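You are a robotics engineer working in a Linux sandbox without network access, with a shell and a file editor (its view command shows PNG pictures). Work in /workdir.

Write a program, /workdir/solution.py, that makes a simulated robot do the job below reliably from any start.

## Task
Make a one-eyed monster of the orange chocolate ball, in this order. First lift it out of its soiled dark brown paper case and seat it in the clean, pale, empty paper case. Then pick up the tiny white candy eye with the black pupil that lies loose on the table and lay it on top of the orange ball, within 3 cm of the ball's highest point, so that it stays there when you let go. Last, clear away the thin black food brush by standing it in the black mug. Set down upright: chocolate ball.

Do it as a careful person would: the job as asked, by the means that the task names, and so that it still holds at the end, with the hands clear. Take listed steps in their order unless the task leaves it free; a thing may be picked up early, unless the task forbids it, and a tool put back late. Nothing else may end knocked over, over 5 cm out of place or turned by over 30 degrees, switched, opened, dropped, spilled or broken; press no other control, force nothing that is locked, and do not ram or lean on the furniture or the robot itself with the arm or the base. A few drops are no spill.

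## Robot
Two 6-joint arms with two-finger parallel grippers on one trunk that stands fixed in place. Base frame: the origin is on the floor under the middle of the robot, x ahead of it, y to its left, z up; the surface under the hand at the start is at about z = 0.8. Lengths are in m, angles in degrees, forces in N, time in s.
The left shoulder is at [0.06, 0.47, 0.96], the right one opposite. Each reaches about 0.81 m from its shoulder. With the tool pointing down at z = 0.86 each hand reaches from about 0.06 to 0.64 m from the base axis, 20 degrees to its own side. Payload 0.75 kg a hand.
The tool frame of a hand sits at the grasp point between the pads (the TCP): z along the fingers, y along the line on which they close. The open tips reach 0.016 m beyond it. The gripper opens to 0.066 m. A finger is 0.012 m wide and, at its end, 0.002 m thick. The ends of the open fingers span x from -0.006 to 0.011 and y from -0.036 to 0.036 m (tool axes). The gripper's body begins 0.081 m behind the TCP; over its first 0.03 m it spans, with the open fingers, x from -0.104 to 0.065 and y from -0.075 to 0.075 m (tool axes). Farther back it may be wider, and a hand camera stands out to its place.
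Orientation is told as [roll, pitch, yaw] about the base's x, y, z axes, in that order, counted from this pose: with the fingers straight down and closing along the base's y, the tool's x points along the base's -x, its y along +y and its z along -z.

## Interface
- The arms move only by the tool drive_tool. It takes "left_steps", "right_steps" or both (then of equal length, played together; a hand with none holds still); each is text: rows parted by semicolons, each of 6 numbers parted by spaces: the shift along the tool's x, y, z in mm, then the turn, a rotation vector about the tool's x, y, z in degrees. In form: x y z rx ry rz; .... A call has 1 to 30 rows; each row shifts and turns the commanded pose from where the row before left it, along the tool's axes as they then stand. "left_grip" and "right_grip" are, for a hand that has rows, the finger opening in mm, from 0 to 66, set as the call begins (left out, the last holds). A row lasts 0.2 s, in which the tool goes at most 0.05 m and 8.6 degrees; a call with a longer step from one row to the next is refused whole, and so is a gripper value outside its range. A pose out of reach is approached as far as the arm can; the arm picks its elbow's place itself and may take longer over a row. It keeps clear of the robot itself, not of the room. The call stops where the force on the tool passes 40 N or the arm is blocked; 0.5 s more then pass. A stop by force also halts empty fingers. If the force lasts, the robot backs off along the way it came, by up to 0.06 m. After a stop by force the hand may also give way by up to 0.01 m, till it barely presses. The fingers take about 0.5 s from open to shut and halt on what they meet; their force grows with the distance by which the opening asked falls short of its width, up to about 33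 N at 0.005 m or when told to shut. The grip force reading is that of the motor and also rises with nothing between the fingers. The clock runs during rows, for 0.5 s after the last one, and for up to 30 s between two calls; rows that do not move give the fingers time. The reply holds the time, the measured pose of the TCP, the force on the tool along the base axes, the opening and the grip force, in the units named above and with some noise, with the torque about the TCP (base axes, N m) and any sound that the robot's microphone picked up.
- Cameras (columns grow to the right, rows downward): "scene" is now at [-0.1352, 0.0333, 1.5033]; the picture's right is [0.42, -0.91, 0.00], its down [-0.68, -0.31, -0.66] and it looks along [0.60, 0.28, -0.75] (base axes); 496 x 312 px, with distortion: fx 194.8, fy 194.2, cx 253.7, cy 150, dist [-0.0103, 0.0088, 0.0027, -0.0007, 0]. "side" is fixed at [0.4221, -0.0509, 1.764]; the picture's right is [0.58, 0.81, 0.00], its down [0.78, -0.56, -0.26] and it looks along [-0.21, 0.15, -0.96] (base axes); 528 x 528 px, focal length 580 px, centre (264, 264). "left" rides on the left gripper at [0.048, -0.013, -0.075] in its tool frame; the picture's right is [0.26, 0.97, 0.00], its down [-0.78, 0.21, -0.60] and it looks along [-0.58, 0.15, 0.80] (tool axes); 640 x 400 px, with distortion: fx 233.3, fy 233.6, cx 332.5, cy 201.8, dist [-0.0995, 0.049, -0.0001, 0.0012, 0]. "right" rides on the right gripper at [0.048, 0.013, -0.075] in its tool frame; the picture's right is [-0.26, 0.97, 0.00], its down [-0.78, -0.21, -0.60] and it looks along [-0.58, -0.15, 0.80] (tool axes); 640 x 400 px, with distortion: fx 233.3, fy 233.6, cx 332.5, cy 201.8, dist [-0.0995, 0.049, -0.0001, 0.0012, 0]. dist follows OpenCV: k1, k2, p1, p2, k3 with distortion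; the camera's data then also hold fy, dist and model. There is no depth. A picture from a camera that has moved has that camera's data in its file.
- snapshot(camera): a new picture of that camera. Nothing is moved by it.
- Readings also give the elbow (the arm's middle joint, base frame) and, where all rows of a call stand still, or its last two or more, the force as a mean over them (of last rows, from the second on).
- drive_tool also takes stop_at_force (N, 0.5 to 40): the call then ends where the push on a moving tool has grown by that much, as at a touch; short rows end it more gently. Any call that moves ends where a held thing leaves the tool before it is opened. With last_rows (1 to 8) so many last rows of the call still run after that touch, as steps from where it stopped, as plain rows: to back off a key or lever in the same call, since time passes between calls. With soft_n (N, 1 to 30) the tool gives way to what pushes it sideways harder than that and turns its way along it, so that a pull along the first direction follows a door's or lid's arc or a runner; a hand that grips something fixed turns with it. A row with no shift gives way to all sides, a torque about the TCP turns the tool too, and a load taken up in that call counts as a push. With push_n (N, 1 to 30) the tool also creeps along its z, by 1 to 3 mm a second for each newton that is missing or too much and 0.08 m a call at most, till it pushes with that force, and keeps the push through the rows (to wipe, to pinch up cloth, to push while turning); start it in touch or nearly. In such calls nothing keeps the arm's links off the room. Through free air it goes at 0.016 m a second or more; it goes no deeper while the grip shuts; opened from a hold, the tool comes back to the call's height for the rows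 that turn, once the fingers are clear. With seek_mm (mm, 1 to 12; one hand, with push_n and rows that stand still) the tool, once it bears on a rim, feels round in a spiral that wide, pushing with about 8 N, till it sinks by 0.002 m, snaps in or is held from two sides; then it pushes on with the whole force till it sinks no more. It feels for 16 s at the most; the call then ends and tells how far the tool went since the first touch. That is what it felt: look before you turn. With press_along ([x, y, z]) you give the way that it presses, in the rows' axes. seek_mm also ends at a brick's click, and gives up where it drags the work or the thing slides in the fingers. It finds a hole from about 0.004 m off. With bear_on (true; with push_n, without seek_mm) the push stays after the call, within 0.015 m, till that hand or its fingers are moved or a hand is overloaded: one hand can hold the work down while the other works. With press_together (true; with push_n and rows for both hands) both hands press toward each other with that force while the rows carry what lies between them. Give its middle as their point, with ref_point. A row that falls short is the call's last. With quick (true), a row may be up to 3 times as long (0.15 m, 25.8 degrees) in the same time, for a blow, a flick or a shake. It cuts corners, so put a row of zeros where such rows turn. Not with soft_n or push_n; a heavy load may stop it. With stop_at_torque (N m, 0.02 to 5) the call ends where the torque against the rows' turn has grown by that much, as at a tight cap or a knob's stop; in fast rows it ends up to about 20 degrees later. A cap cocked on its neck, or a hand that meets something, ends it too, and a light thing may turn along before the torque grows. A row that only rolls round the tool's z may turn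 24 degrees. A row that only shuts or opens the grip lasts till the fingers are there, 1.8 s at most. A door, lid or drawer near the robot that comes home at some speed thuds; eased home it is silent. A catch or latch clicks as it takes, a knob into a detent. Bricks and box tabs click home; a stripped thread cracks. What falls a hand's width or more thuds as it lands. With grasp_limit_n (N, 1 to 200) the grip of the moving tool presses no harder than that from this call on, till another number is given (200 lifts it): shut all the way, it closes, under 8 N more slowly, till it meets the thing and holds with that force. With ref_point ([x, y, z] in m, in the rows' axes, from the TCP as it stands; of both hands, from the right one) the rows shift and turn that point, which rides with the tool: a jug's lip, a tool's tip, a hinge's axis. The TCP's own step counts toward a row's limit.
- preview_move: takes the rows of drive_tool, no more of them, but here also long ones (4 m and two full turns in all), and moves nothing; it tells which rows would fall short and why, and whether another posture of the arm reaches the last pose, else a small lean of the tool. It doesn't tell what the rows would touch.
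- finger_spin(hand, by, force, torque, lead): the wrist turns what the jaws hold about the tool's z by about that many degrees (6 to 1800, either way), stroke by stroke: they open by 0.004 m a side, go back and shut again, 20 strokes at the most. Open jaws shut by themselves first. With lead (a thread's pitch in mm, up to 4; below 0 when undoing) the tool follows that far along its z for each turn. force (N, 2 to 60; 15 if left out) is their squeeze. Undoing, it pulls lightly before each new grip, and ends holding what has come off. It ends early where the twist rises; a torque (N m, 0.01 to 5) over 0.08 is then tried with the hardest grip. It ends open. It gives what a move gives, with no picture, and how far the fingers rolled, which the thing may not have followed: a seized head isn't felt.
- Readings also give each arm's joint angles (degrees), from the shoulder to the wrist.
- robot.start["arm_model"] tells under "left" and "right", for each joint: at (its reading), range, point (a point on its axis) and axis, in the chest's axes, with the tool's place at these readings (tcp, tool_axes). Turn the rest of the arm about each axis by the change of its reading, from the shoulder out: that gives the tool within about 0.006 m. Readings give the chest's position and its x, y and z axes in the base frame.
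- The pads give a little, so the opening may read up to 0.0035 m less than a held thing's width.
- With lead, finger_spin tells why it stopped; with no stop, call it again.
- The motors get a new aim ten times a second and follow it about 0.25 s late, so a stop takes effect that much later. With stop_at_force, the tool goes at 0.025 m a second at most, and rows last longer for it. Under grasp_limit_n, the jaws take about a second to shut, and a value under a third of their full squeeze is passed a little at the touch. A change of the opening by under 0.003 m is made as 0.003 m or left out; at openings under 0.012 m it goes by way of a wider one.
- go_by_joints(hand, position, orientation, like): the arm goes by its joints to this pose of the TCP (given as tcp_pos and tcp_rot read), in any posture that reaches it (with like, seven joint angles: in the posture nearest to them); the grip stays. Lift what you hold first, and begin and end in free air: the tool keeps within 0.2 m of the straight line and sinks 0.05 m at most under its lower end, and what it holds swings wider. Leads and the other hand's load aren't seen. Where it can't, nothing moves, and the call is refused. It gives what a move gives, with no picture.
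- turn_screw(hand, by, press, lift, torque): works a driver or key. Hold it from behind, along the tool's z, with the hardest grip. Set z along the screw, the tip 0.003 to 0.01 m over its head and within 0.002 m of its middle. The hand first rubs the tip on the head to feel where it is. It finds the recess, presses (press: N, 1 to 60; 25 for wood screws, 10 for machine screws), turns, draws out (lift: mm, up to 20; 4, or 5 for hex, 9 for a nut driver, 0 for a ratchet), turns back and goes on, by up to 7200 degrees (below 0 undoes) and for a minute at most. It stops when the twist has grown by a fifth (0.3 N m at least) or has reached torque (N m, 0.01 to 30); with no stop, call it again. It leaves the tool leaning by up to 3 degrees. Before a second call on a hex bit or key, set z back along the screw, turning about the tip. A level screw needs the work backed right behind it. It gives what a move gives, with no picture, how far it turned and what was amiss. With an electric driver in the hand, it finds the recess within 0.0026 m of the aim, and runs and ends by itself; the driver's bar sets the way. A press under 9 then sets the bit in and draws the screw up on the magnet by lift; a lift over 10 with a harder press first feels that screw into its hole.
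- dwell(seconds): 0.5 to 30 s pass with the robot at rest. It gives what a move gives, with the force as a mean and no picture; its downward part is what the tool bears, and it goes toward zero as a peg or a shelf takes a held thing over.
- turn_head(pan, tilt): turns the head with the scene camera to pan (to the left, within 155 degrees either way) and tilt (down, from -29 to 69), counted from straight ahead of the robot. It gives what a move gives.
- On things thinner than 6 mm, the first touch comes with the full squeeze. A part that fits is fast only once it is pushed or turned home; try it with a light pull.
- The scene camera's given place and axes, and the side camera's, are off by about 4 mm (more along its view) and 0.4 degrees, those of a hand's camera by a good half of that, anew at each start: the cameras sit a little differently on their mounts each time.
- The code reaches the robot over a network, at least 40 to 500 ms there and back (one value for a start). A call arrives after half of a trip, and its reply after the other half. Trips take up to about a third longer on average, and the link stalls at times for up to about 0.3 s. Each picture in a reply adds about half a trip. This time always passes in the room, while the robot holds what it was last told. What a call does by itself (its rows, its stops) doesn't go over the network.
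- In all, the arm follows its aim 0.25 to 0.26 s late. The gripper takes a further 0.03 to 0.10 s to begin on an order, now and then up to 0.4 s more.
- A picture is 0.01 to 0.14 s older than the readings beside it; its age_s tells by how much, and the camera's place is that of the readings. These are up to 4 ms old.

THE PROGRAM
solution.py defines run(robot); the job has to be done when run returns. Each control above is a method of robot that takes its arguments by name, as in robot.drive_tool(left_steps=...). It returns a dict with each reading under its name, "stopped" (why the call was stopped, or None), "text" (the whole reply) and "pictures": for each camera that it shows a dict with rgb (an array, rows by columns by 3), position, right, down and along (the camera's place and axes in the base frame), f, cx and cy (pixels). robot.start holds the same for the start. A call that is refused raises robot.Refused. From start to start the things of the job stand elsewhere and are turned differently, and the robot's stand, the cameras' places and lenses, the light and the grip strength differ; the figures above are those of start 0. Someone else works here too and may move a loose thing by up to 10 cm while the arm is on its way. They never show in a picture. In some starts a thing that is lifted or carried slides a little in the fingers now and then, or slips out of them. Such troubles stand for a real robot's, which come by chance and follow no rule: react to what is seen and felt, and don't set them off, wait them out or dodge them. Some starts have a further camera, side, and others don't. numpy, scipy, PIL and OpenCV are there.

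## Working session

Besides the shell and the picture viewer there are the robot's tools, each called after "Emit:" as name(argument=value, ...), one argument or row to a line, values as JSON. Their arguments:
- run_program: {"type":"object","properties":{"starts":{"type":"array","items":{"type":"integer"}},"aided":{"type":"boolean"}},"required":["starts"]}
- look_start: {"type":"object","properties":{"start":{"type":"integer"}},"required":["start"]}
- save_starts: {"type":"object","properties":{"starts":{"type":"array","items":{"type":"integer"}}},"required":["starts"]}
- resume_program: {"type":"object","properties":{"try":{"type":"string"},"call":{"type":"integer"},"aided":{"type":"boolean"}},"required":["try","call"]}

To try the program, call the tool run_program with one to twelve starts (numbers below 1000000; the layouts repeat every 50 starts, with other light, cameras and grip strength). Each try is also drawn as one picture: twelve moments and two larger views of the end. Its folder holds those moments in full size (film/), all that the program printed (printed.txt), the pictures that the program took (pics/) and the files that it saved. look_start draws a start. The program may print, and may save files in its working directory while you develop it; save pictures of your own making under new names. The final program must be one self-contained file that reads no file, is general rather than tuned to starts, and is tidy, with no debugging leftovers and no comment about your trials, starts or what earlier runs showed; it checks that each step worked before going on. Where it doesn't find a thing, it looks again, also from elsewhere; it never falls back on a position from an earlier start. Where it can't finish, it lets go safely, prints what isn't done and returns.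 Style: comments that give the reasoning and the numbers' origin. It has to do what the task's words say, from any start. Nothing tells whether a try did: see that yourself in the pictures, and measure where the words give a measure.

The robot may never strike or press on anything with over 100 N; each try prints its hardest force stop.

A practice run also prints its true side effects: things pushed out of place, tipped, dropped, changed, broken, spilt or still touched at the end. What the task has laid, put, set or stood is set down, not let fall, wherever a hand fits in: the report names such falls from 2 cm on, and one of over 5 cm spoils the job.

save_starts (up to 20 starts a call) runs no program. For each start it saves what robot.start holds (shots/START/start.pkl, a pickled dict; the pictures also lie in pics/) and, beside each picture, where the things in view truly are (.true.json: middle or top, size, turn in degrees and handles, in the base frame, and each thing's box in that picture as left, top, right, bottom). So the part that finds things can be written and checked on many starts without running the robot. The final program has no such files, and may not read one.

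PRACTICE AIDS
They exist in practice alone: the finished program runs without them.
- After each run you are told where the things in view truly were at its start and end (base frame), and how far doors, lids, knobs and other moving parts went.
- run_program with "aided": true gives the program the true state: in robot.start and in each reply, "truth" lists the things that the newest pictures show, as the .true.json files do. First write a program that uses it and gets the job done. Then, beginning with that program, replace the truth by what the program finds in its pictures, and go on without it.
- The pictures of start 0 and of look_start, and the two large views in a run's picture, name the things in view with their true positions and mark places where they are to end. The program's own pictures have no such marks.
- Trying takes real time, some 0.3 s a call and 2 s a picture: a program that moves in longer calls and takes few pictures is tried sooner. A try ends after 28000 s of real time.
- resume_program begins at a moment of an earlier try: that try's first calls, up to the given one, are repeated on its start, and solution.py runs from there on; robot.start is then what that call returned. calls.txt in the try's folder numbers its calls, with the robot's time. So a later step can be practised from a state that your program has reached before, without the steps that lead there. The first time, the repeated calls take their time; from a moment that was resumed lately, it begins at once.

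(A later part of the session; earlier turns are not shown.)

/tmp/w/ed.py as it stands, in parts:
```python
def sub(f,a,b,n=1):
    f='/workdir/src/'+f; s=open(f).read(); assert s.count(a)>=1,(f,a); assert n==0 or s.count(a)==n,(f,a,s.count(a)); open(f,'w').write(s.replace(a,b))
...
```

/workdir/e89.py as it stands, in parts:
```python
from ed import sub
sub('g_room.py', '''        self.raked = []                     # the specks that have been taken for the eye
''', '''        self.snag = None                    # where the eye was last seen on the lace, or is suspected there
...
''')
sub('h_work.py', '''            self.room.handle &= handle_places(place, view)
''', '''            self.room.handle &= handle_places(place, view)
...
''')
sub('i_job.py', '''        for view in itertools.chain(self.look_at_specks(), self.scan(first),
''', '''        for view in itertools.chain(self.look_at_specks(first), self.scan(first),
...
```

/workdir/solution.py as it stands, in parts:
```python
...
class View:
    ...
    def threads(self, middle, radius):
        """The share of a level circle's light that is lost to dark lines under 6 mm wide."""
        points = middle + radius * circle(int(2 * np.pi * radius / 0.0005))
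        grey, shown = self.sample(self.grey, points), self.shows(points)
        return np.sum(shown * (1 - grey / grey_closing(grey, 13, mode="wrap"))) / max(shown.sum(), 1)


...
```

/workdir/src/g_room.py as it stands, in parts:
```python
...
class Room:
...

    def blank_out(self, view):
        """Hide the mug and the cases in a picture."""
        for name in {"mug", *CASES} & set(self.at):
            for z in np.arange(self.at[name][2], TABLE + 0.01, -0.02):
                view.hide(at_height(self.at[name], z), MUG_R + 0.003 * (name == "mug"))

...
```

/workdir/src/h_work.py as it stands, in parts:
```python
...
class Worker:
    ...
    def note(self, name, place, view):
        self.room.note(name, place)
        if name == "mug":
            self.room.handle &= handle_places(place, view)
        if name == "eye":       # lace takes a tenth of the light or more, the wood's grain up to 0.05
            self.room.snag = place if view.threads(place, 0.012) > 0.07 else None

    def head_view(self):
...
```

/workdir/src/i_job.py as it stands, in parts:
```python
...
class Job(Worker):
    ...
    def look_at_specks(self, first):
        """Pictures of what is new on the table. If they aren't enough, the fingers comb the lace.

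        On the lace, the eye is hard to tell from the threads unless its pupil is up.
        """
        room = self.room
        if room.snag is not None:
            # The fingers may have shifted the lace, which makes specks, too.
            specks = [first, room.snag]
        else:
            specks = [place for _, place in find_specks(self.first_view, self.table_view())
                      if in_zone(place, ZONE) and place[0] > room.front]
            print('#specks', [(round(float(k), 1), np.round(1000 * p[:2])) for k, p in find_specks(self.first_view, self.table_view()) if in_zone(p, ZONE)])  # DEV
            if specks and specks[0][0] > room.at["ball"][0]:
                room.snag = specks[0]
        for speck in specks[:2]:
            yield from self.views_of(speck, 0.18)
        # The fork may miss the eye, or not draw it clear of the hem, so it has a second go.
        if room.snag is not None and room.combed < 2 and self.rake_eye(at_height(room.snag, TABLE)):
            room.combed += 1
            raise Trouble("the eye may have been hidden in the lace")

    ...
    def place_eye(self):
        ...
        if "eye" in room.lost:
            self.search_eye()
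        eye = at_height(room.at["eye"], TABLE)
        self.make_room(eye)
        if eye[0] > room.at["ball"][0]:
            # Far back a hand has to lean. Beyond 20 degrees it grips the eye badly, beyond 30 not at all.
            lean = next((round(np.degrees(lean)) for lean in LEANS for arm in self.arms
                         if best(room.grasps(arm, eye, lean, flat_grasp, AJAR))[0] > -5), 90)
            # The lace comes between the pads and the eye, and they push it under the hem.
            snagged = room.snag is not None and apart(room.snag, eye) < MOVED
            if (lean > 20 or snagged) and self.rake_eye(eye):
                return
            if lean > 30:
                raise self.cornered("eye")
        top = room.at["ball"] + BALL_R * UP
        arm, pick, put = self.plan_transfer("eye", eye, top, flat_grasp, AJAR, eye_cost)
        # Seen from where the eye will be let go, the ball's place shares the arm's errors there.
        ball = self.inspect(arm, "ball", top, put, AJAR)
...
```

```bash
cd /workdir && cat > e90.py <<'EOF'
from ed import sub
sub('g_room.py', '''    def blank_out(self, view):
''', '''    def far_back(self, place):
        """Whether a place is behind the job's things, where the lace cloth may lie."""
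        return place[0] > self.front + 0.22

    def blank_out(self, view):
''')
sub('h_work.py', '''            self.room.snag = place if view.threads(place, 0.012) > 0.07 else None
''', '''            laced = self.room.far_back(place) and view.threads(place, 0.012) > 0.07
            self.room.snag = place if laced else None
''')
sub('i_job.py', '''            if specks and specks[0][0] > room.at["ball"][0]:
''', '''            if specks and room.far_back(specks[0]):
''')
sub('i_job.py', '''            # The lace comes between the pads and the eye, and they push it under the hem.
''', '''            # On the lace, the pads get a poor hold of it, or push it under the hem.
''')
EOF
python e90.py && ./final.sh && python /tmp/unused.py solution.py; awk 'length > 110' solution.py; diff -u final_v4.py.bak solution.py; cp solution.py final_v5.py.bak; cp -r src /tmp/src_e90
```

```text
--- final_v4.py.bak	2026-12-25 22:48:55.803607001 +0000
+++ solution.py	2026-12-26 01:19:27.267886243 +0000
@@ -898,6 +898,22 @@
             if view.threads(grid[r, c], 0.012) < 0.03]
 
 
+def find_specks(before, after):
+    """Where a speck has come or gone between two pictures of the resting head, the clearest first.
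+
+    The eye covers 2 by 2 px there, and however it lies, it mostly changes them by 5 to 15 times
+    the grain. Shadows go with the median; what is larger changes a ring of 4 px round it, too.
+    """
+    change = np.log(after.grey / before.grey)
+    change = (change - cv2.medianBlur(change, 5)) * np.minimum(after.grey, before.grey)
+    size = np.sqrt(blur(change ** 2, 0.8)) / (np.percentile(np.abs(change), 80) + 0.5)
+    clearness = (size - cv2.dilate(size, disc(5) - np.pad(disc(3), 2))) * before.free * after.free
+    # A weighted mean of the pixels' own columns and rows gives the fraction of a pixel.
+    middles = np.stack([blur(index, 1.5, size ** 2) for index in np.indices(size.shape)[::-1]], -1)
+    return [(clearness[r, c], after.on_level(middles[r, c], TABLE + EYE_H)[0])
+            for r, c in peaks(clearness, 3.5, 5)]
+
+
 def eye_on_ball(view, ball):
     """(clearness, place) of the likeliest eye up to 40 degrees, or 25 mm, from a ball's top.
 
@@ -1194,7 +1210,9 @@
         self.foot = -UP                     # the way that the ball's foot faces, as far as is known
         self.upright = True                 # false from a fall until the ball is set upright again
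         self.knots = []                     # the dark blots that the table had from the start
-        self.stirred = None                 # where the eye may just have been pushed over
+        self.snag = None                    # where the eye was last seen on the lace, or is suspected there
+        self.combed = 0                     # how often the fingers have gone over such a place blindly
+        self.stirred = None                 # where the eye may just have been pushed to
         self.pushed = {name: np.zeros(3) for name in CASES}     # the way that the hands have shifted each
         self.fished = False                 # whether the eye has been sought under the ball
         self.whim = 0.0                     # chance in the merits, so that a retry goes another way
@@ -1253,6 +1271,16 @@
         return any(apart(view.on_level(view.pixels(place), spot[2]), spot) < MUG_R
                    for name, spot in self.at.items() if name in names)
 
+    def far_back(self, place):
+        """Whether a place is behind the job's things, where the lace cloth may lie."""
+        return place[0] > self.front + 0.22
+
+    def blank_out(self, view):
+        """Hide the mug and the cases in a picture."""
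+        for name in {"mug", *CASES} & set(self.at):
+            for z in np.arange(self.at[name][2], TABLE + 0.01, -0.02):
+                view.hide(at_height(self.at[name], z), MUG_R + 0.003 * (name == "mug"))
+
     def merit(self, arm, poses, points, without=()):
         """How well an arm can take all these poses: 1 with room to spare, -9 not at all.
 
@@ -1333,9 +1361,10 @@
 
     def __init__(self, robot):
         self.robot, self.room, self.hold = robot, Room(), None
-        self.surveyed = self.troubled = False
+        self.troubled = False
         self.arms = [Arm(robot, "right"), Arm(robot, "left")]
         self.head_shift = np.zeros(3)       # the head camera's true place less its stated one
+        self.first_view = None              # its picture of the table before anything was touched
 
     # ------------------------------------------------------------ getting about
 
@@ -1417,7 +1446,7 @@
         shifts = [room.at[name] - place for name in ("ball", "clean case", "mug") if name in room.at
                   for _, place in self.find(name, head, around(room.at[name], 0.03))[:1]]
         self.head_shift = np.median(shifts, 0) * [1, 1, 0] if shifts else np.zeros(3)
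-        self.surveyed = True
+        self.first_view = self.table_view()
 
     def find(self, name, view, zone=ZONE):
         """A finder's sights, less those beyond the table's edge and those on other things."""
@@ -1430,9 +1459,7 @@
     def new_blots(self, view, zone=ZONE):
         """The blots on the table itself that aren't known yet."""
         room = self.room
-        for name in {"mug", *CASES} & set(room.at):
-            for z in np.arange(room.at[name][2], TABLE + 0.01, -0.02):
-                view.hide(at_height(room.at[name], z), MUG_R + 0.003 * (name == "mug"))
+        room.blank_out(view)
         return [(score, place) for score, place in find_blots(view, zone)
                 if place[0] > room.front and all(apart(place, knot) > 0.008 for knot in room.knots)]
 
@@ -1440,6 +1467,9 @@
         self.room.note(name, place)
         if name == "mug":
             self.room.handle &= handle_places(place, view)
+        if name == "eye":       # lace takes a tenth of the light or more, the wood's grain up to 0.05
+            laced = self.room.far_back(place) and view.threads(place, 0.012) > 0.07
+            self.room.snag = place if laced else None
 
     def head_view(self):
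         view = View(self.robot.snapshot(camera="scene")["pictures"]["scene"])
@@ -1448,6 +1478,16 @@
             arm.mask_links(view)
         return view
 
+    def table_view(self):
+        """The head's picture without the hands, their shadows and the things that it knows of."""
+        for arm in self.arms:
+            self.park(arm)
+        view = self.head_view()
+        self.room.blank_out(view)
+        if "eye" in self.room.at:
+            view.hide(self.room.at["eye"], EYE_R)
+        return view
+
     def sight(self, name, view):
         """Where a view shows a thing that may have been moved by 10 cm, or None."""
         before = self.room.at[name]
@@ -1840,12 +1880,13 @@
         hint = at_height(room.lost["eye"], TABLE)
         first, room.stirred = hint if room.stirred is None else room.stirred, None
         cases = sorted(CASES, key=lambda case: apart(room.at[case], hint))
-        for view in itertools.chain(self.scan(first), *(self.look_under(case, hint) for case in cases)):
+        for view in itertools.chain(self.look_at_specks(first), self.scan(first),
+                                    *(self.look_under(case, hint) for case in cases)):
             for score, place in self.find("eye", view)[:1]:
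                 # A faint sight may be a speck, unless it shows in the same place from elsewhere.
                 if score > 0.3 or any(self.find("eye", other, around(place, 0.007))
                                       for other in self.views_of(place, 0.18)):
-                    return room.note("eye", place)
+                    return self.note("eye", place, view)
             blots += [(score, place, view) for score, place in self.new_blots(view)]
             if len(agreed(blots)) >= 2:
                 blot = agreed(blots)[-1][1]
@@ -1856,6 +1897,27 @@
                     self.topple_eye(np.mean(close, 0))
         raise Missing("the eye is nowhere to be seen")
 
+    def look_at_specks(self, first):
+        """Pictures of what is new on the table. If they aren't enough, the fingers comb the lace.
+
+        On the lace, the eye is hard to tell from the threads unless its pupil is up.
+        """
+        room = self.room
+        if room.snag is not None:
+            # The fingers may have shifted the lace, which makes specks, too.
+            specks = [first, room.snag]
+        else:
+            specks = [place for _, place in find_specks(self.first_view, self.table_view())
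+                      if in_zone(place, ZONE) and place[0] > room.front]
+            if specks and room.far_back(specks[0]):
+                room.snag = specks[0]
+        for speck in specks[:2]:
+            yield from self.views_of(speck, 0.18)
+        # The fork may miss the eye, or not draw it clear of the hem, so it has a second go.
+        if room.snag is not None and room.combed < 2 and self.rake_eye(at_height(room.snag, TABLE)):
+            room.combed += 1
+            raise Trouble("the eye may have been hidden in the lace")
+
     def nudge(self, stroke, mm, without, shun=np.zeros(3)):
         """Draw the fingertips slowly along the table; False if no hand has room for it.
 
@@ -1939,13 +2001,21 @@
         merit, arm, tip, tool, stroke = best(options)
         if merit < -5:
             return False
-        tip = tip + at_height(self.inspect(arm, "eye", tip, tool, 7) - eye, 0)
+        if "eye" in room.at:
+            tip = tip + at_height(self.inspect(arm, "eye", tip, tool, 7) - eye, 0)
+        else:       # the hand's camera doesn't tell it from the lace
+            self.hover(arm, stand_off(tip, tool), tool)
+            arm.grip(7)
         arm.slide(tip + 0.012 * UP, tool, within=0.002)
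         arm.lower(tip, tool)
         # Aimed 2 mm into the table, the tips stay on it while the joints change their direction.
         arm.slide(arm.pose()[0] + stroke - 0.002 * UP, tool, step=0.004, free=False)
         arm.rise(0.045)
-        room.note("eye", room.at["eye"] + stroke - 0.007 * unit(stroke))
+        drawn = stroke - 0.007 * unit(stroke)
+        if "eye" in room.at:
+            room.note("eye", room.at["eye"] + drawn)
+        else:
+            room.stirred = eye + drawn
         return True
 
     def take_eye(self, arm, pick):
@@ -1993,7 +2063,9 @@
             # Far back a hand has to lean. Beyond 20 degrees it grips the eye badly, beyond 30 not at all.
             lean = next((round(np.degrees(lean)) for lean in LEANS for arm in self.arms
                          if best(room.grasps(arm, eye, lean, flat_grasp, AJAR))[0] > -5), 90)
-            if lean > 20 and self.rake_eye(eye):
+            # On the lace, the pads get a poor hold of it, or push it under the hem.
+            snagged = room.snag is not None and apart(room.snag, eye) < MOVED
+            if (lean > 20 or snagged) and self.rake_eye(eye):
                 return
             if lean > 30:
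                 raise self.cornered("eye")
@@ -2256,7 +2328,7 @@
              eye: (job.place_eye, job.eye_is_on_ball, ("mug", "ball")),
              brush: (job.stow_brush, job.brush_is_in_mug, ("mug", "brush"))}
     undone = list(steps)
-    if job.achieve(job.survey, lambda: job.surveyed, attempts=3):
+    if job.achieve(job.survey, lambda: job.first_view is not None, attempts=3):
         while undone:
             if job.achieve(*steps[undone[0]]):
                 del undone[0]
```

```bash
cd /workdir && grep -n "turn_head" solution.py; python -m pyflakes solution.py 2>/dev/null | head; python -c "import solution"
```

```text
1436:        self.robot.turn_head(pan=5, tilt=52)
```

Emit:
run_program(
  starts=[262,263,264,265,266,268,269,270,271,272,273,291],
)

```text
start 262: the program ran to its end; ended at 258 s after 134 calls; force stops 0; side effects: none; picture: runs/076_start262/film.png
truly, at the start (base frame, m): chocolate bomb middle [0.48, -0.09, 0.833], turned -90.0 degrees; paper case middle [0.469, 0.039, 0.814], turned 131.0 degrees; candy eye middle [0.345, 0.024, 0.802], turned 170.0 degrees; food brush middle [0.325, 0.119, 0.803], turned -102.0 degrees; mug middle [0.454, 0.261, 0.847], turned -37.0 degrees; soiled paper case middle [0.48, -0.09, 0.814], turned -90.0 degrees
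truly, at the end (base frame, m): chocolate bomb middle [0.468, 0.039, 0.833], turned -80.0 degrees; paper case middle [0.469, 0.039, 0.814], turned 131.0 degrees; candy eye middle [0.469, 0.037, 0.867], turned 180.0 degrees; food brush middle [0.448, 0.29, 0.874], turned -115.0 degrees; mug middle [0.454, 0.261, 0.847], turned -37.0 degrees; round piping nozzle middle [0.572, -0.394, 0.814], turned -4.0 degrees; round-tip piping bag middle [0.569, -0.488, 0.82]; soiled paper case middle [0.48, -0.09, 0.814], turned -90.0 degrees; grass piping nozzle middle [0.651, -0.394, 0.814], turned -177.0 degrees; candle remote middle [0.63, 0.57, 0.807], turned -90.0 degrees; right table drawer middle [0.521, -0.27, 0.683], slid to 0.0 (shut 0.0, open 0.36); grass-tip piping bag middle [0.652, -0.488, 0.821]
truly, parts that move: right table drawer slides from 0 (shut) to 360 (open) mm: 0 at the start, 0 to 0 on the way, 0 at the end; left table drawer slides from 0 (shut) to 360 (open) mm: 0 at the start, 0 to 0 on the way, 0 at the end; remote off button slides from 0 (shut) to 2 (open) mm: -0 at the start, -0 to -0 on the way, -0 at the end; remote on button slides from 0 (shut) to 2 (open) mm: -0 at the start, -0 to -0 on the way, -0 at the end; string lights switch slides from -12 (shut) to 0 (open) mm: -0 at the start, -0 to -0 on the way, -0 at the end
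All done.

start 263: the program ran to its end; ended at 237 s after 133 calls; force stops 0; side effects: none; picture: runs/076_start263/film.png
truly, at the start (base frame, m): chocolate bomb middle [0.48, -0.09, 0.833], turned -90.0 degrees; paper case middle [0.476, 0.03, 0.814], turned -179.0 degrees; candy eye middle [0.303, -0.085, 0.802], turned 169.0 degrees; food brush middle [0.334, 0.063, 0.803], turned -120.0 degrees; mug middle [0.467, 0.153, 0.847], turned 66.0 degrees; soiled paper case middle [0.48, -0.09, 0.814], turned -90.0 degrees
truly, at the end (base frame, m): chocolate bomb middle [0.475, 0.029, 0.833], turned -82.0 degrees; paper case middle [0.476, 0.03, 0.814], turned -179.0 degrees; candy eye middle [0.472, 0.032, 0.867], turned -172.0 degrees; food brush middle [0.464, 0.125, 0.869], turned -63.0 degrees; mug middle [0.467, 0.153, 0.847], turned 66.0 degrees; round piping nozzle middle [0.572, -0.394, 0.814], turned -4.0 degrees; round-tip piping bag middle [0.569, -0.488, 0.82]; soiled paper case middle [0.48, -0.09, 0.814], turned -90.0 degrees; grass piping nozzle middle [0.651, -0.394, 0.814], turned -177.0 degrees; candle remote middle [0.63, 0.57, 0.807], turned -90.0 degrees; right table drawer middle [0.521, -0.27, 0.683], slid to 0.0 (shut 0.0, open 0.36)
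truly, parts that move: right table drawer slides from 0 (shut) to 360 (open) mm: 0 at the start, 0 to 0 on the way, 0 at the end; left table drawer slides from 0 (shut) to 360 (open) mm: 0 at the start, 0 to 0 on the way, 0 at the end; remote off button slides from 0 (shut) to 2 (open) mm: -0 at the start, -0 to -0 on the way, -0 at the end; remote on button slides from 0 (shut) to 2 (open) mm: -0 at the start, -0 to -0 on the way, -0 at the end; string lights switch slides from -12 (shut) to 0 (open) mm: -0 at the start, -0 to -0 on the way, -0 at the end
All done.

start 264: the program ran to its end; ended at 358 s after 192 calls; force stops 1, the hardest at 40 N; side effects: none; picture: runs/076_start264/film.png
truly, at the start (base frame, m): chocolate bomb middle [0.43, -0.14, 0.833], turned -90.0 degrees; paper case middle [0.409, 0.007, 0.814], turned -114.0 degrees; candy eye middle [0.293, -0.171, 0.802], turned 93.0 degrees; food brush middle [0.29, 0.135, 0.803], turned 25.0 degrees; mug middle [0.438, 0.169, 0.847], turned -83.0 degrees; soiled paper case middle [0.43, -0.14, 0.814], turned -90.0 degrees; left eye of the bomb middle [0.656, 0.01, 0.866], turned -79.0 degrees; right eye of the bomb middle [0.663, -0.006, 0.866], turned -116.0 degrees
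truly, at the end (base frame, m): chocolate bomb middle [0.407, 0.006, 0.833], turned -78.0 degrees; paper case middle [0.409, 0.007, 0.814], turned -114.0 degrees; candy eye middle [0.408, 0.007, 0.867], turned -149.0 degrees; food brush middle [0.444, 0.17, 0.874], turned 115.0 degrees; mug middle [0.438, 0.169, 0.847], turned -83.0 degrees; round piping nozzle middle [0.522, -0.444, 0.814], turned -4.0 degrees; soiled paper case middle [0.43, -0.14, 0.814], turned -90.0 degrees; round-tip piping bag middle [0.519, -0.538, 0.82]; candle remote middle [0.58, 0.52, 0.807], turned -90.0 degrees; grass piping nozzle middle [0.601, -0.444, 0.814], turned -177.0 degrees; sponge middle [0.545, 0.67, 0.816]; right table drawer middle [0.471, -0.32, 0.683], slid to 0.0 (shut 0.0, open 0.36); grass-tip piping bag middle [0.602, -0.538, 0.821]; left table drawer middle [0.471, 0.32, 0.683], slid to 0.0 (shut 0.0, open 0.36)
truly, parts that move: right table drawer slides from 0 (shut) to 360 (open) mm: 0 at the start, 0 to 0 on the way, 0 at the end; left table drawer slides from 0 (shut) to 360 (open) mm: 0 at the start, 0 to 0 on the way, 0 at the end; remote off button slides from 0 (shut) to 2 (open) mm: -0 at the start, -0 to -0 on the way, -0 at the end; remote on button slides from 0 (shut) to 2 (open) mm: -0 at the start, -0 to -0 on the way, -0 at the end; dial turns from 0 (shut) to 355 (open) degrees: 0 at the start, 0 to 0 on the way, 0 at the end; string lights switch slides from -12 (shut) to 0 (open) mm: -0 at the start, -0 to -0 on the way, -0 at the end
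Trouble: the right arm was stopped: stopped in row 2 (right hand): the force on the tool passed its limit at 40 N (the readings are from after the stop); the commanded pose is now the measured one
Trouble: the eye has moved
Trouble: the right arm was stopped: stopped in row 5 (right hand): the held thing left the tool; the commanded pose is now the measured one
All done.

start 265: the program ran to its end; ended at 269 s after 127 calls; force stops 0; side effects: none; picture: runs/076_start265/film.png
truly, at the start (base frame, m): chocolate bomb middle [0.43, -0.04, 0.833], turned -90.0 degrees; paper case middle [0.436, 0.088, 0.814], turned 172.0 degrees; candy eye middle [0.344, 0.017, 0.802], turned -32.0 degrees; food brush middle [0.353, 0.149, 0.803], turned 100.0 degrees; mug middle [0.418, 0.361, 0.847], turned -73.0 degrees; soiled paper case middle [0.43, -0.04, 0.814], turned -90.0 degrees
truly, at the end (base frame, m): chocolate bomb middle [0.436, 0.087, 0.833], turned -81.0 degrees; paper case middle [0.436, 0.088, 0.814], turned 172.0 degrees; candy eye middle [0.435, 0.087, 0.867], turned -19.0 degrees; food brush middle [0.416, 0.398, 0.874], turned -103.0 degrees; mug middle [0.418, 0.361, 0.847], turned -73.0 degrees; round piping nozzle middle [0.522, -0.344, 0.814], turned -4.0 degrees; round-tip piping bag middle [0.519, -0.438, 0.82]; grass piping nozzle middle [0.601, -0.344, 0.814], turned -177.0 degrees; grass-tip piping bag middle [0.602, -0.438, 0.821]; remote off button middle [0.566, 0.62, 0.815], slid to -0.0 (shut 0.0, open 0.002); soiled paper case middle [0.43, -0.04, 0.814], turned -90.0 degrees; candle remote middle [0.58, 0.62, 0.807], turned -90.0 degrees; left table drawer middle [0.471, 0.42, 0.683], slid to 0.0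 (shut 0.0, open 0.36); remote on button middle [0.601, 0.62, 0.815], slid to -0.0 (shut 0.0, open 0.002); right table drawer middle [0.471, -0.22, 0.683], slid to 0.0 (shut 0.0, open 0.36)
truly, parts that move: right table drawer slides from 0 (shut) to 360 (open) mm: 0 at the start, 0 to 0 on the way, 0 at the end; remote off button slides from 0 (shut) to 2 (open) mm: -0 at the start, -0 to -0 on the way, -0 at the end; left table drawer slides from 0 (shut) to 360 (open) mm: 0 at the start, 0 to 0 on the way, 0 at the end; remote on button slides from 0 (shut) to 2 (open) mm: -0 at the start, -0 to -0 on the way, -0 at the end; string lights switch slides from -12 (shut) to 0 (open) mm: -0 at the start, -0 to -0 on the way, -0 at the end
All done.

start 266: the program ran to its end; ended at 249 s after 123 calls; force stops 0; side effects: none; picture: runs/076_start266/film.png
truly, at the start (base frame, m): chocolate bomb middle [0.43, -0.04, 0.833], turned -90.0 degrees; paper case middle [0.415, 0.142, 0.814], turned -89.0 degrees; candy eye middle [0.32, -0.005, 0.802], turned -95.0 degrees; food brush middle [0.314, 0.122, 0.803], turned -64.0 degrees; mug middle [0.413, 0.336, 0.847], turned -56.0 degrees; soiled paper case middle [0.43, -0.04, 0.814], turned -90.0 degrees; chocolate bomb with eyes middle [0.661, 0.103, 0.833], turned -90.0 degrees; skeleton hand ornament middle [0.648, 0.268, 0.821], turned -90.0 degrees
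truly, at the end (base frame, m): chocolate bomb middle [0.414, 0.143, 0.833], turned -79.0 degrees; paper case middle [0.415, 0.142, 0.814], turned -89.0 degrees; candy eye middle [0.413, 0.146, 0.867], turned -79.0 degrees; food brush middle [0.4, 0.372, 0.875], turned -79.0 degrees; mug middle [0.413, 0.336, 0.847], turned -56.0 degrees; round piping nozzle middle [0.522, -0.344, 0.814], turned -4.0 degrees; round-tip piping bag middle [0.519, -0.438, 0.82]; grass piping nozzle middle [0.601, -0.344, 0.814], turned -177.0 degrees; grass-tip piping bag middle [0.602, -0.438, 0.821]; candle remote middle [0.58, 0.62, 0.807], turned -90.0 degrees; left table drawer middle [0.471, 0.42, 0.683], slid to 0.0 (shut 0.0, open 0.36); soiled paper case middle [0.43, -0.04, 0.814], turned -90.0 degrees; right table drawer middle [0.471, -0.22, 0.683], slid to 0.0 (shut 0.0, open 0.36)
truly, parts that move: right table drawer slides from 0 (shut) to 360 (open) mm: 0 at the start, 0 to 0 on the way, 0 at the end; left table drawer slides from 0 (shut) to 360 (open) mm: 0 at the start, 0 to 0 on the way, 0 at the end; remote on button slides from 0 (shut) to 2 (open) mm: -0 at the start, -0 to -0 on the way, -0 at the end; remote off button slides from 0 (shut) to 2 (open) mm: -0 at the start, -0 to -0 on the way, -0 at the end
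All done.

start 268: the program ran to its end; ended at 260 s after 128 calls; force stops 0; side effects: none; picture: runs/076_start268/film.png
truly, at the start (base frame, m): chocolate bomb middle [0.43, -0.14, 0.833], turned -90.0 degrees; paper case middle [0.391, 0.015, 0.814], turned 22.0 degrees; candy eye middle [0.342, -0.075, 0.802], turned -46.0 degrees; food brush middle [0.306, 0.136, 0.803], turned -137.0 degrees; mug middle [0.435, 0.216, 0.847], turned 87.0 degrees; soiled paper case middle [0.43, -0.14, 0.814], turned -90.0 degrees
truly, at the end (base frame, m): chocolate bomb middle [0.39, 0.014, 0.833], turned -76.0 degrees; paper case middle [0.391, 0.015, 0.814], turned 22.0 degrees; candy eye middle [0.391, 0.015, 0.867], turned -48.0 degrees; food brush middle [0.44, 0.209, 0.869], turned 63.0 degrees; mug middle [0.435, 0.216, 0.847], turned 87.0 degrees; round piping nozzle middle [0.522, -0.444, 0.814], turned -4.0 degrees; soiled paper case middle [0.43, -0.14, 0.814], turned -90.0 degrees; round-tip piping bag middle [0.519, -0.538, 0.82]; candle remote middle [0.58, 0.52, 0.807], turned -90.0 degrees; grass piping nozzle middle [0.601, -0.444, 0.814], turned -177.0 degrees; sponge middle [0.545, 0.67, 0.816]; right table drawer middle [0.471, -0.32, 0.683], slid to 0.0 (shut 0.0, open 0.36); left table drawer middle [0.471, 0.32, 0.683], slid to 0.0 (shut 0.0, open 0.36); grass-tip piping bag middle [0.602, -0.538, 0.821]
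truly, parts that move: right table drawer slides from 0 (shut) to 360 (open) mm: 0 at the start, 0 to 0 on the way, 0 at the end; left table drawer slides from 0 (shut) to 360 (open) mm: 0 at the start, 0 to 0 on the way, 0 at the end; remote off button slides from 0 (shut) to 2 (open) mm: -0 at the start, -0 to -0 on the way, -0 at the end; remote on button slides from 0 (shut) to 2 (open) mm: -0 at the start, -0 to -0 on the way, -0 at the end; dial turns from 0 (shut) to 355 (open) degrees: 0 at the start, 0 to 0 on the way, 0 at the end; string lights switch slides from -12 (shut) to 0 (open) mm: -0 at the start, -0 to -0 on the way, -0 at the end
All done.

start 269: the program ran to its end; ended at 279 s after 130 calls; force stops 0; side effects: none; picture: runs/076_start269/film.png
truly, at the start (base frame, m): chocolate bomb middle [0.43, -0.09, 0.833], turned -90.0 degrees; paper case middle [0.42, 0.07, 0.814], turned 166.0 degrees; candy eye middle [0.312, -0.129, 0.802], turned -104.0 degrees; food brush middle [0.351, 0.138, 0.803], turned 92.0 degrees; mug middle [0.368, 0.29, 0.847], turned -167.0 degrees; soiled paper case middle [0.43, -0.09, 0.814], turned -90.0 degrees; left eye of the bomb middle [0.655, 0.06, 0.866], turned -79.0 degrees; right eye of the bomb middle [0.663, 0.043, 0.866], turned -116.0 degrees; skeleton hand ornament middle [0.648, 0.218, 0.821], turned -90.0 degrees; chocolate bomb with eyes middle [0.661, 0.053, 0.833], turned -90.0 degrees; paper case of the bomb with eyes middle [0.662, 0.05, 0.815], turned -70.0 degrees
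truly, at the end (base frame, m): chocolate bomb middle [0.42, 0.068, 0.833], turned -79.0 degrees; paper case middle [0.42, 0.07, 0.814], turned 166.0 degrees; candy eye middle [0.421, 0.071, 0.867], turned -101.0 degrees; food brush middle [0.395, 0.312, 0.875], turned -115.0 degrees; mug middle [0.368, 0.29, 0.847], turned -167.0 degrees; round piping nozzle middle [0.522, -0.394, 0.814], turned -4.0 degrees; round-tip piping bag middle [0.519, -0.488, 0.82]; soiled paper case middle [0.43, -0.09, 0.814], turned -90.0 degrees; grass piping nozzle middle [0.601, -0.394, 0.814], turned -177.0 degrees; candle remote middle [0.58, 0.57, 0.807], turned -90.0 degrees; grass-tip piping bag middle [0.602, -0.488, 0.821]; right table drawer middle [0.471, -0.27, 0.683], slid to 0.0 (shut 0.0, open 0.36); left table drawer middle [0.471, 0.37, 0.683], slid to 0.0 (shut 0.0, open 0.36); sponge middle [0.545, 0.72, 0.816]
truly, parts that move: right table drawer slides from 0 (shut) to 360 (open) mm: 0 at the start, 0 to 0 on the way, 0 at the end; left table drawer slides from 0 (shut) to 360 (open) mm: 0 at the start, 0 to 0 on the way, 0 at the end; remote off button slides from 0 (shut) to 2 (open) mm: -0 at the start, -0 to -0 on the way, -0 at the end; remote on button slides from 0 (shut) to 2 (open) mm: -0 at the start, -0 to -0 on the way, -0 at the end; string lights switch slides from -12 (shut) to 0 (open) mm: -0 at the start, -0 to -0 on the way, -0 at the end
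All done.

start 270: the program ran to its end; ended at 236 s after 124 calls; force stops 0; side effects: none; picture: runs/076_start270/film.png
truly, at the start (base frame, m): chocolate bomb middle [0.43, -0.14, 0.833], turned -90.0 degrees; paper case middle [0.404, 0.008, 0.814], turned 87.0 degrees; candy eye middle [0.246, -0.134, 0.802], turned -100.0 degrees; food brush middle [0.326, 0.054, 0.803], turned -95.0 degrees; mug middle [0.341, 0.227, 0.847], turned -171.0 degrees; soiled paper case middle [0.43, -0.14, 0.814], turned -90.0 degrees; round piping nozzle middle [0.522, -0.444, 0.814], turned -4.0 degrees; short flameless candle middle [0.698, -0.238, 0.875], turned -50.0 degrees
truly, at the end (base frame, m): chocolate bomb middle [0.401, 0.007, 0.833], turned -77.0 degrees; paper case middle [0.404, 0.007, 0.814], turned 85.0 degrees; candy eye middle [0.401, 0.006, 0.867], turned -107.0 degrees; food brush middle [0.37, 0.248, 0.875], turned -118.0 degrees; mug middle [0.341, 0.227, 0.847], turned -171.0 degrees; round piping nozzle middle [0.522, -0.444, 0.814], turned -4.0 degrees; soiled paper case middle [0.43, -0.14, 0.814], turned -90.0 degrees; round-tip piping bag middle [0.519, -0.538, 0.82]; candle remote middle [0.58, 0.52, 0.807], turned -90.0 degrees; grass piping nozzle middle [0.601, -0.444, 0.814], turned -177.0 degrees; sponge middle [0.545, 0.67, 0.816]; right table drawer middle [0.471, -0.32, 0.683], slid to 0.0 (shut 0.0, open 0.36); grass-tip piping bag middle [0.602, -0.538, 0.821]; left table drawer middle [0.471, 0.32, 0.683], slid to 0.0 (shut 0.0, open 0.36); short flameless candle middle [0.698, -0.238, 0.875], turned -50.0 degrees
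truly, parts that move: right table drawer slides from 0 (shut) to 360 (open) mm: 0 at the start, 0 to 0 on the way, 0 at the end; left table drawer slides from 0 (shut) to 360 (open) mm: 0 at the start, 0 to 0 on the way, 0 at the end; remote off button slides from 0 (shut) to 2 (open) mm: -0 at the start, -0 to -0 on the way, -0 at the end; remote on button slides from 0 (shut) to 2 (open) mm: -0 at the start, -0 to -0 on the way, -0 at the end; dial turns from 0 (shut) to 355 (open) degrees: 0 at the start, 0 to 0 on the way, 0 at the end; string lights switch slides from -12 (shut) to 0 (open) mm: -0 at the start, -0 to -0 on the way, -0 at the end
All done.

start 271: the program ran to its end; ended at 242 s after 131 calls; force stops 0; side effects: none; picture: runs/076_start271/film.png
truly, at the start (base frame, m): chocolate bomb middle [0.43, -0.04, 0.833], turned -90.0 degrees; paper case middle [0.318, 0.079, 0.814], turned 171.0 degrees; candy eye middle [0.236, -0.033, 0.802], turned 178.0 degrees; food brush middle [0.285, 0.17, 0.803], turned -160.0 degrees; mug middle [0.341, 0.322, 0.847], turned 107.0 degrees; soiled paper case middle [0.43, -0.04, 0.814], turned -90.0 degrees; skeleton hand ornament middle [0.648, 0.268, 0.821], turned -90.0 degrees; chocolate bomb with eyes middle [0.661, 0.103, 0.833], turned -90.0 degrees; paper case of the bomb with eyes middle [0.662, 0.1, 0.815], turned -70.0 degrees
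truly, at the end (base frame, m): chocolate bomb middle [0.317, 0.076, 0.833], turned -74.0 degrees; paper case middle [0.318, 0.079, 0.814], turned 171.0 degrees; candy eye middle [0.317, 0.081, 0.867], turned -166.0 degrees; food brush middle [0.347, 0.317, 0.869], turned 89.0 degrees; mug middle [0.341, 0.322, 0.847], turned 107.0 degrees; round piping nozzle middle [0.522, -0.344, 0.814], turned -4.0 degrees; round-tip piping bag middle [0.519, -0.438, 0.82]; grass piping nozzle middle [0.601, -0.344, 0.814], turned -177.0 degrees; grass-tip piping bag middle [0.602, -0.438, 0.821]; candle remote middle [0.58, 0.62, 0.807], turned -90.0 degrees; left table drawer middle [0.471, 0.42, 0.683], slid to 0.0 (shut 0.0, open 0.36); soiled paper case middle [0.43, -0.04, 0.814], turned -90.0 degrees; right table drawer middle [0.471, -0.22, 0.683], slid to 0.0 (shut 0.0, open 0.36)
truly, parts that move: right table drawer slides from 0 (shut) to 360 (open) mm: 0 at the start, 0 to 0 on the way, 0 at the end; remote off button slides from 0 (shut) to 2 (open) mm: -0 at the start, -0 to -0 on the way, -0 at the end; left table drawer slides from 0 (shut) to 360 (open) mm: 0 at the start, 0 to 0 on the way, 0 at the end; remote on button slides from 0 (shut) to 2 (open) mm: -0 at the start, -0 to -0 on the way, -0 at the end; string lights switch slides from -12 (shut) to 0 (open) mm: -0 at the start, -0 to -0 on the way, -0 at the end
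All done.

start 272: the program ran to its end; ended at 305 s after 159 calls; force stops 0; side effects: none; picture: runs/076_start272/film.png
truly, at the start (base frame, m): chocolate bomb middle [0.48, -0.09, 0.833], turned -90.0 degrees; paper case middle [0.454, 0.053, 0.814], turned 156.0 degrees; candy eye middle [0.36, -0.115, 0.802], turned -141.0 degrees; food brush middle [0.351, 0.034, 0.803], turned 84.0 degrees; mug middle [0.447, 0.206, 0.847], turned 93.0 degrees; soiled paper case middle [0.48, -0.09, 0.814], turned -90.0 degrees
truly, at the end (base frame, m): chocolate bomb middle [0.454, 0.052, 0.833], turned -80.0 degrees; paper case middle [0.454, 0.053, 0.814], turned 156.0 degrees; candy eye middle [0.456, 0.055, 0.867], turned -122.0 degrees; food brush middle [0.44, 0.17, 0.874], turned 69.0 degrees; mug middle [0.447, 0.206, 0.847], turned 93.0 degrees; round piping nozzle middle [0.572, -0.394, 0.814], turned -4.0 degrees; round-tip piping bag middle [0.569, -0.488, 0.82]; soiled paper case middle [0.48, -0.09, 0.814], turned -90.0 degrees; grass piping nozzle middle [0.651, -0.394, 0.814], turned -177.0 degrees; candle remote middle [0.63, 0.57, 0.807], turned -90.0 degrees; grass-tip piping bag middle [0.652, -0.488, 0.821]; left table drawer middle [0.521, 0.37, 0.683], slid to 0.0 (shut 0.0, open 0.36); right table drawer middle [0.521, -0.27, 0.683], slid to 0.0 (shut 0.0, open 0.36)
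truly, parts that move: right table drawer slides from 0 (shut) to 360 (open) mm: 0 at the start, 0 to 0 on the way, 0 at the end; left table drawer slides from 0 (shut) to 360 (open) mm: 0 at the start, 0 to 0 on the way, 0 at the end; remote on button slides from 0 (shut) to 2 (open) mm: -0 at the start, -0 to -0 on the way, -0 at the end; remote off button slides from 0 (shut) to 2 (open) mm: -0 at the start, -0 to -0 on the way, -0 at the end; string lights switch slides from -12 (shut) to 0 (open) mm: -0 at the start, -0 to -0 on the way, -0 at the end
Trouble: the eye isn't where it was
All done.

start 273: the program ran to its end; ended at 371 s after 214 calls; force stops 0; side effects: none; picture: runs/076_start273/film.png
truly, at the start (base frame, m): chocolate bomb middle [0.48, -0.04, 0.833], turned -90.0 degrees; paper case middle [0.49, 0.082, 0.814], turned 10.0 degrees; candy eye middle [0.405, -0.106, 0.802], turned 117.0 degrees; food brush middle [0.364, 0.17, 0.803], turned -17.0 degrees; mug middle [0.445, 0.294, 0.847], turned 96.0 degrees; teaspoon middle [0.63, -0.62, 0.807], turned 0.0 degrees; round-tip piping bag middle [0.569, -0.438, 0.82]; soiled paper case middle [0.48, -0.04, 0.814], turned -90.0 degrees; left eye of the bomb middle [0.705, 0.11, 0.866], turned -79.0 degrees; skeleton hand ornament middle [0.698, 0.267, 0.821], turned -90.0 degrees; right eye of the bomb middle [0.713, 0.093, 0.866], turned -116.0 degrees
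truly, at the end (base frame, m): chocolate bomb middle [0.491, 0.081, 0.833], turned -80.0 degrees; paper case middle [0.49, 0.082, 0.814], turned 10.0 degrees; candy eye middle [0.494, 0.083, 0.867], turned 154.0 degrees; food brush middle [0.451, 0.295, 0.874], turned -104.0 degrees; mug middle [0.445, 0.294, 0.847], turned 96.0 degrees; round piping nozzle middle [0.572, -0.344, 0.814], turned -4.0 degrees; round-tip piping bag middle [0.569, -0.438, 0.82]; grass piping nozzle middle [0.651, -0.344, 0.814], turned -177.0 degrees; grass-tip piping bag middle [0.652, -0.438, 0.821]; remote off button middle [0.616, 0.62, 0.815], slid to -0.0 (shut 0.0, open 0.002); soiled paper case middle [0.48, -0.04, 0.814], turned -89.0 degrees; left table drawer middle [0.521, 0.42, 0.683], slid to 0.0 (shut 0.0, open 0.36)
truly, parts that move: remote off button slides from 0 (shut) to 2 (open) mm: -0 at the start, -0 to -0 on the way, -0 at the end; left table drawer slides from 0 (shut) to 360 (open) mm: 0 at the start, 0 to 0 on the way, 0 at the end; right table drawer slides from 0 (shut) to 360 (open) mm: 0 at the start, 0 to 0 on the way, 0 at the end; remote on button slides from 0 (shut) to 2 (open) mm: -0 at the start, -0 to -0 on the way, -0 at the end
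Trouble: the eye isn't where it was
Trouble: the eye isn't where it was
Trouble: the eye isn't where it was
All done.

start 291: the program ran to its end; ended at 1537 s after 679 calls; force stops 0; side effects: none; picture: runs/076_start291/film.png
truly, at the start (base frame, m): chocolate bomb middle [0.48, -0.04, 0.833], turned -90.0 degrees; paper case middle [0.48, 0.1, 0.814], turned -90.0 degrees; candy eye middle [0.347, -0.073, 0.802], turned -51.0 degrees; food brush middle [0.349, 0.139, 0.803], turned -33.0 degrees; mug middle [0.42, 0.365, 0.847], turned 85.0 degrees; soiled paper case middle [0.48, -0.04, 0.814], turned -90.0 degrees
truly, at the end (base frame, m): chocolate bomb middle [0.465, 0.074, 0.833], turned -80.0 degrees; paper case middle [0.467, 0.071, 0.814], turned -95.0 degrees; candy eye middle [0.576, -0.014, 0.805], turned -45.0 degrees; food brush middle [0.349, 0.139, 0.803], turned -33.0 degrees; mug middle [0.42, 0.365, 0.847], turned 85.0 degrees; round-tip piping bag middle [0.568, -0.437, 0.82]; round piping nozzle middle [0.585, -0.345, 0.815], turned -9.0 degrees; grass piping nozzle middle [0.651, -0.344, 0.814], turned -177.0 degrees; grass-tip piping bag middle [0.652, -0.438, 0.821]; left table drawer middle [0.521, 0.42, 0.683], slid to 0.0 (shut 0.0, open 0.36); soiled paper case middle [0.46, -0.022, 0.814], turned -69.0 degrees
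truly, parts that move: left table drawer slides from 0 (shut) to 360 (open) mm: 0 at the start, 0 to 0 on the way, 0 at the end; right table drawer slides from 0 (shut) to 360 (open) mm: 0 at the start, 0 to 0 on the way, 0 at the end; remote off button slides from 0 (shut) to 2 (open) mm: -0 at the start, -0 to -0 on the way, -0 at the end; remote on button slides from 0 (shut) to 2 (open) mm: -0 at the start, -0 to -0 on the way, -0 at the end; string lights switch slides from -12 (shut) to 0 (open) mm: -0 at the start, -0 to -0 on the way, -0 at the end; dial turns from 0 (shut) to 355 (open) degrees: 0 at the start, 0 to 0 on the way, 0 at the end
Trouble: the eye isn't where it was
Trouble: the left arm was stopped: stopped in row 17 (left hand): the held thing left the tool; the commanded pose is now the measured one
Giving up: the eye is nowhere to be seen
Trouble: the eye may have stood on its edge
Giving up: the eye is nowhere to be seen
Not done: laying the eye on the ball; standing the brush in the mug
```

View /workdir/runs/076_start291/film.png

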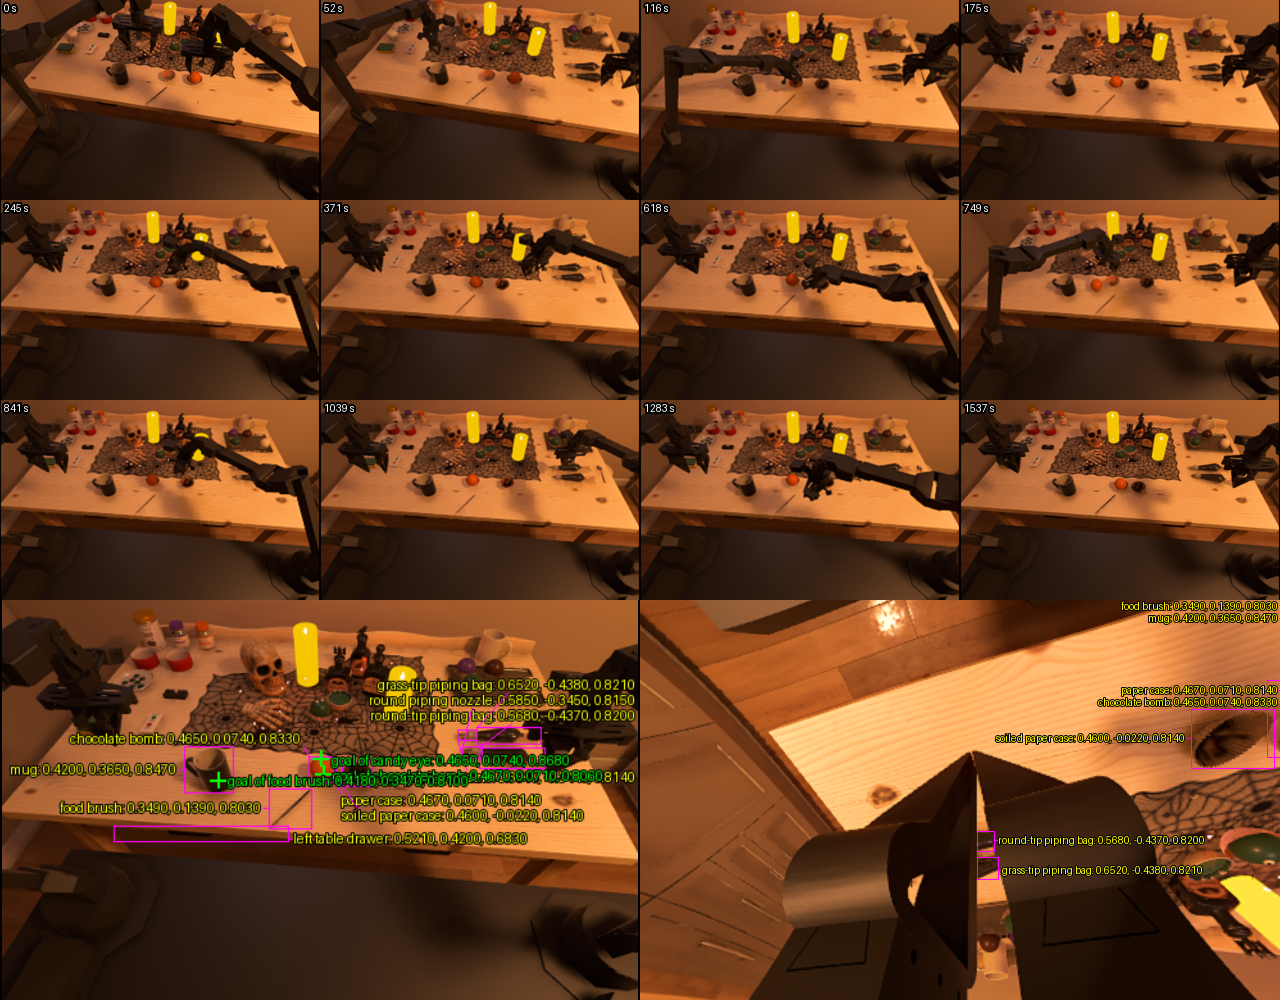

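View /workdir/runs/076_start264/film.png

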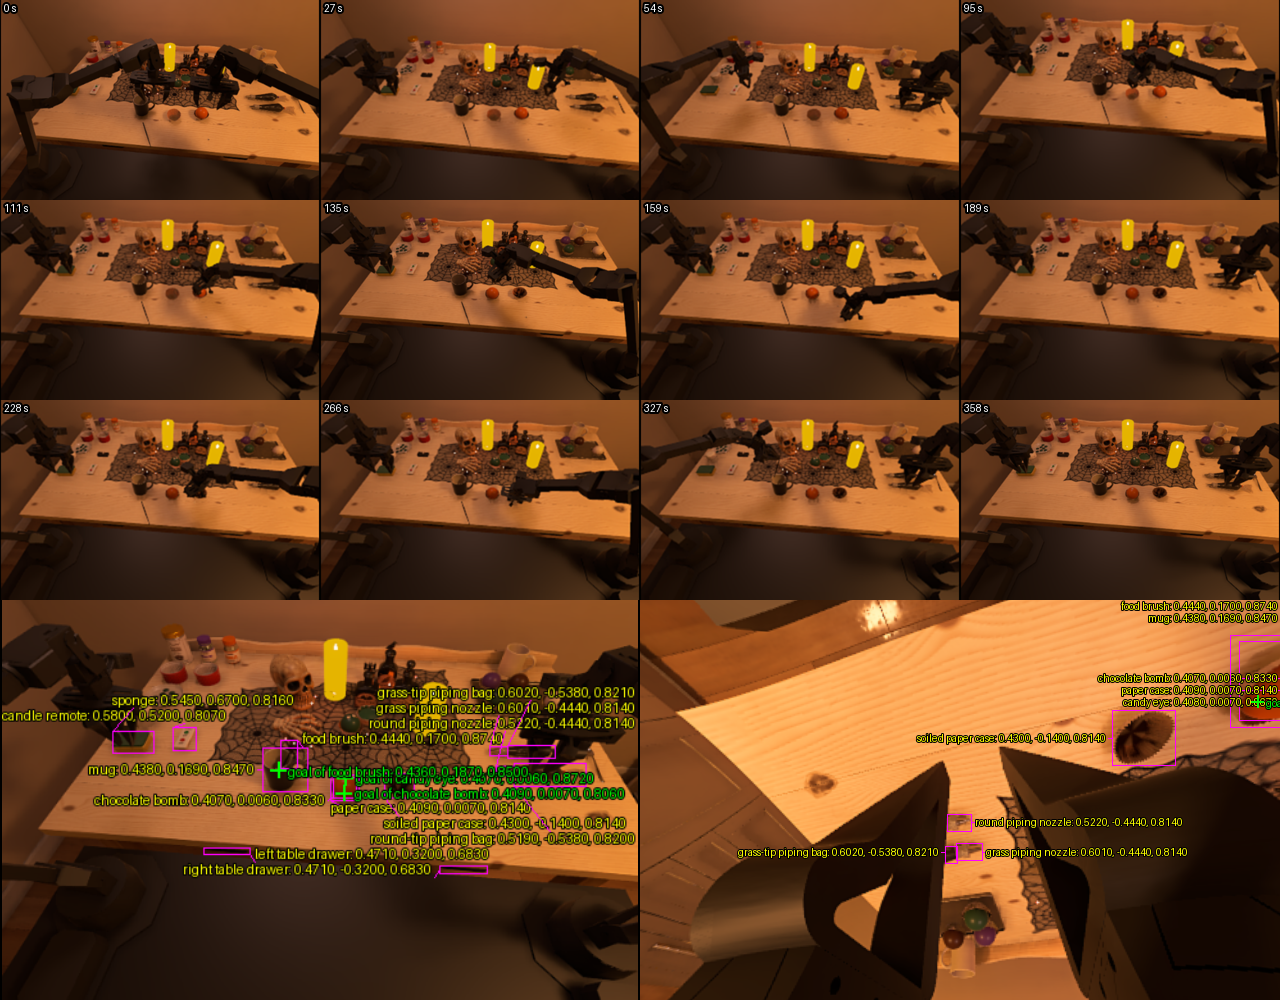

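```bash
cd /workdir; ls runs/076_start291/pics | grep "scene.png" | tr '\n' ' '; echo; sed -n 95,150p runs/076_start291/calls.txt | tr '\n' ';'; cat runs/076_start291/printed.txt
```

```text
000_scene.png 043_scene.png 044_scene.png 047_scene.png 050_scene.png 077_scene.png 082_scene.png 111_scene.png 118_scene.png 123_scene.png 155_scene.png 338_scene.png 380_scene.png 383_scene.png 
95 179.6 s snapshot;96 185.1 s drive_tool;97 188.8 s drive_tool;98 188.9 s snapshot;99 189.1 s snapshot;100 191.5 s drive_tool;101 191.6 s snapshot;102 194.4 s drive_tool;103 194.5 s snapshot;104 194.8 s snapshot;105 198.2 s drive_tool;106 199.6 s drive_tool;107 199.7 s snapshot;108 201.3 s drive_tool;109 202.7 s drive_tool;110 204.1 s drive_tool;111 205.3 s drive_tool;112 206.5 s drive_tool;113 207.6 s drive_tool;114 207.7 s snapshot;115 211.0 s drive_tool;116 212.1 s drive_tool;117 216.1 s drive_tool;118 217.4 s drive_tool;119 219.0 s drive_tool;120 221.9 s drive_tool;121 222.7 s go_by_joints;122 226.6 s drive_tool;123 227.4 s go_by_joints;124 232.3 s drive_tool;125 232.4 s snapshot;126 234.4 s drive_tool;127 234.5 s snapshot;128 239.5 s drive_tool;129 244.8 s drive_tool;130 244.9 s snapshot;131 250.3 s drive_tool;132 250.5 s snapshot;133 255.8 s drive_tool;134 255.9 s snapshot;135 258.9 s drive_tool;136 259.0 s snapshot;137 265.2 s drive_tool;138 270.2 s drive_tool;139 270.3 s snapshot;140 272.2 s drive_tool;141 272.4 s snapshot;142 276.5 s drive_tool;143 276.6 s snapshot;144 282.7 s drive_tool;145 287.8 s drive_tool;146 287.9 s snapshot;147 291.7 s drive_tool;148 291.8 s snapshot;149 297.9 s drive_tool;150 302.8 s drive_tool;Trouble: the eye isn't where it was
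Trouble: the left arm was stopped: stopped in row 17 (left hand): the held thing left the tool; the commanded pose is now the measured one
Giving up: the eye is nowhere to be seen
Trouble: the eye may have stood on its edge
Giving up: the eye is nowhere to be seen
Not done: laying the eye on the ball; standing the brush in the mug
```

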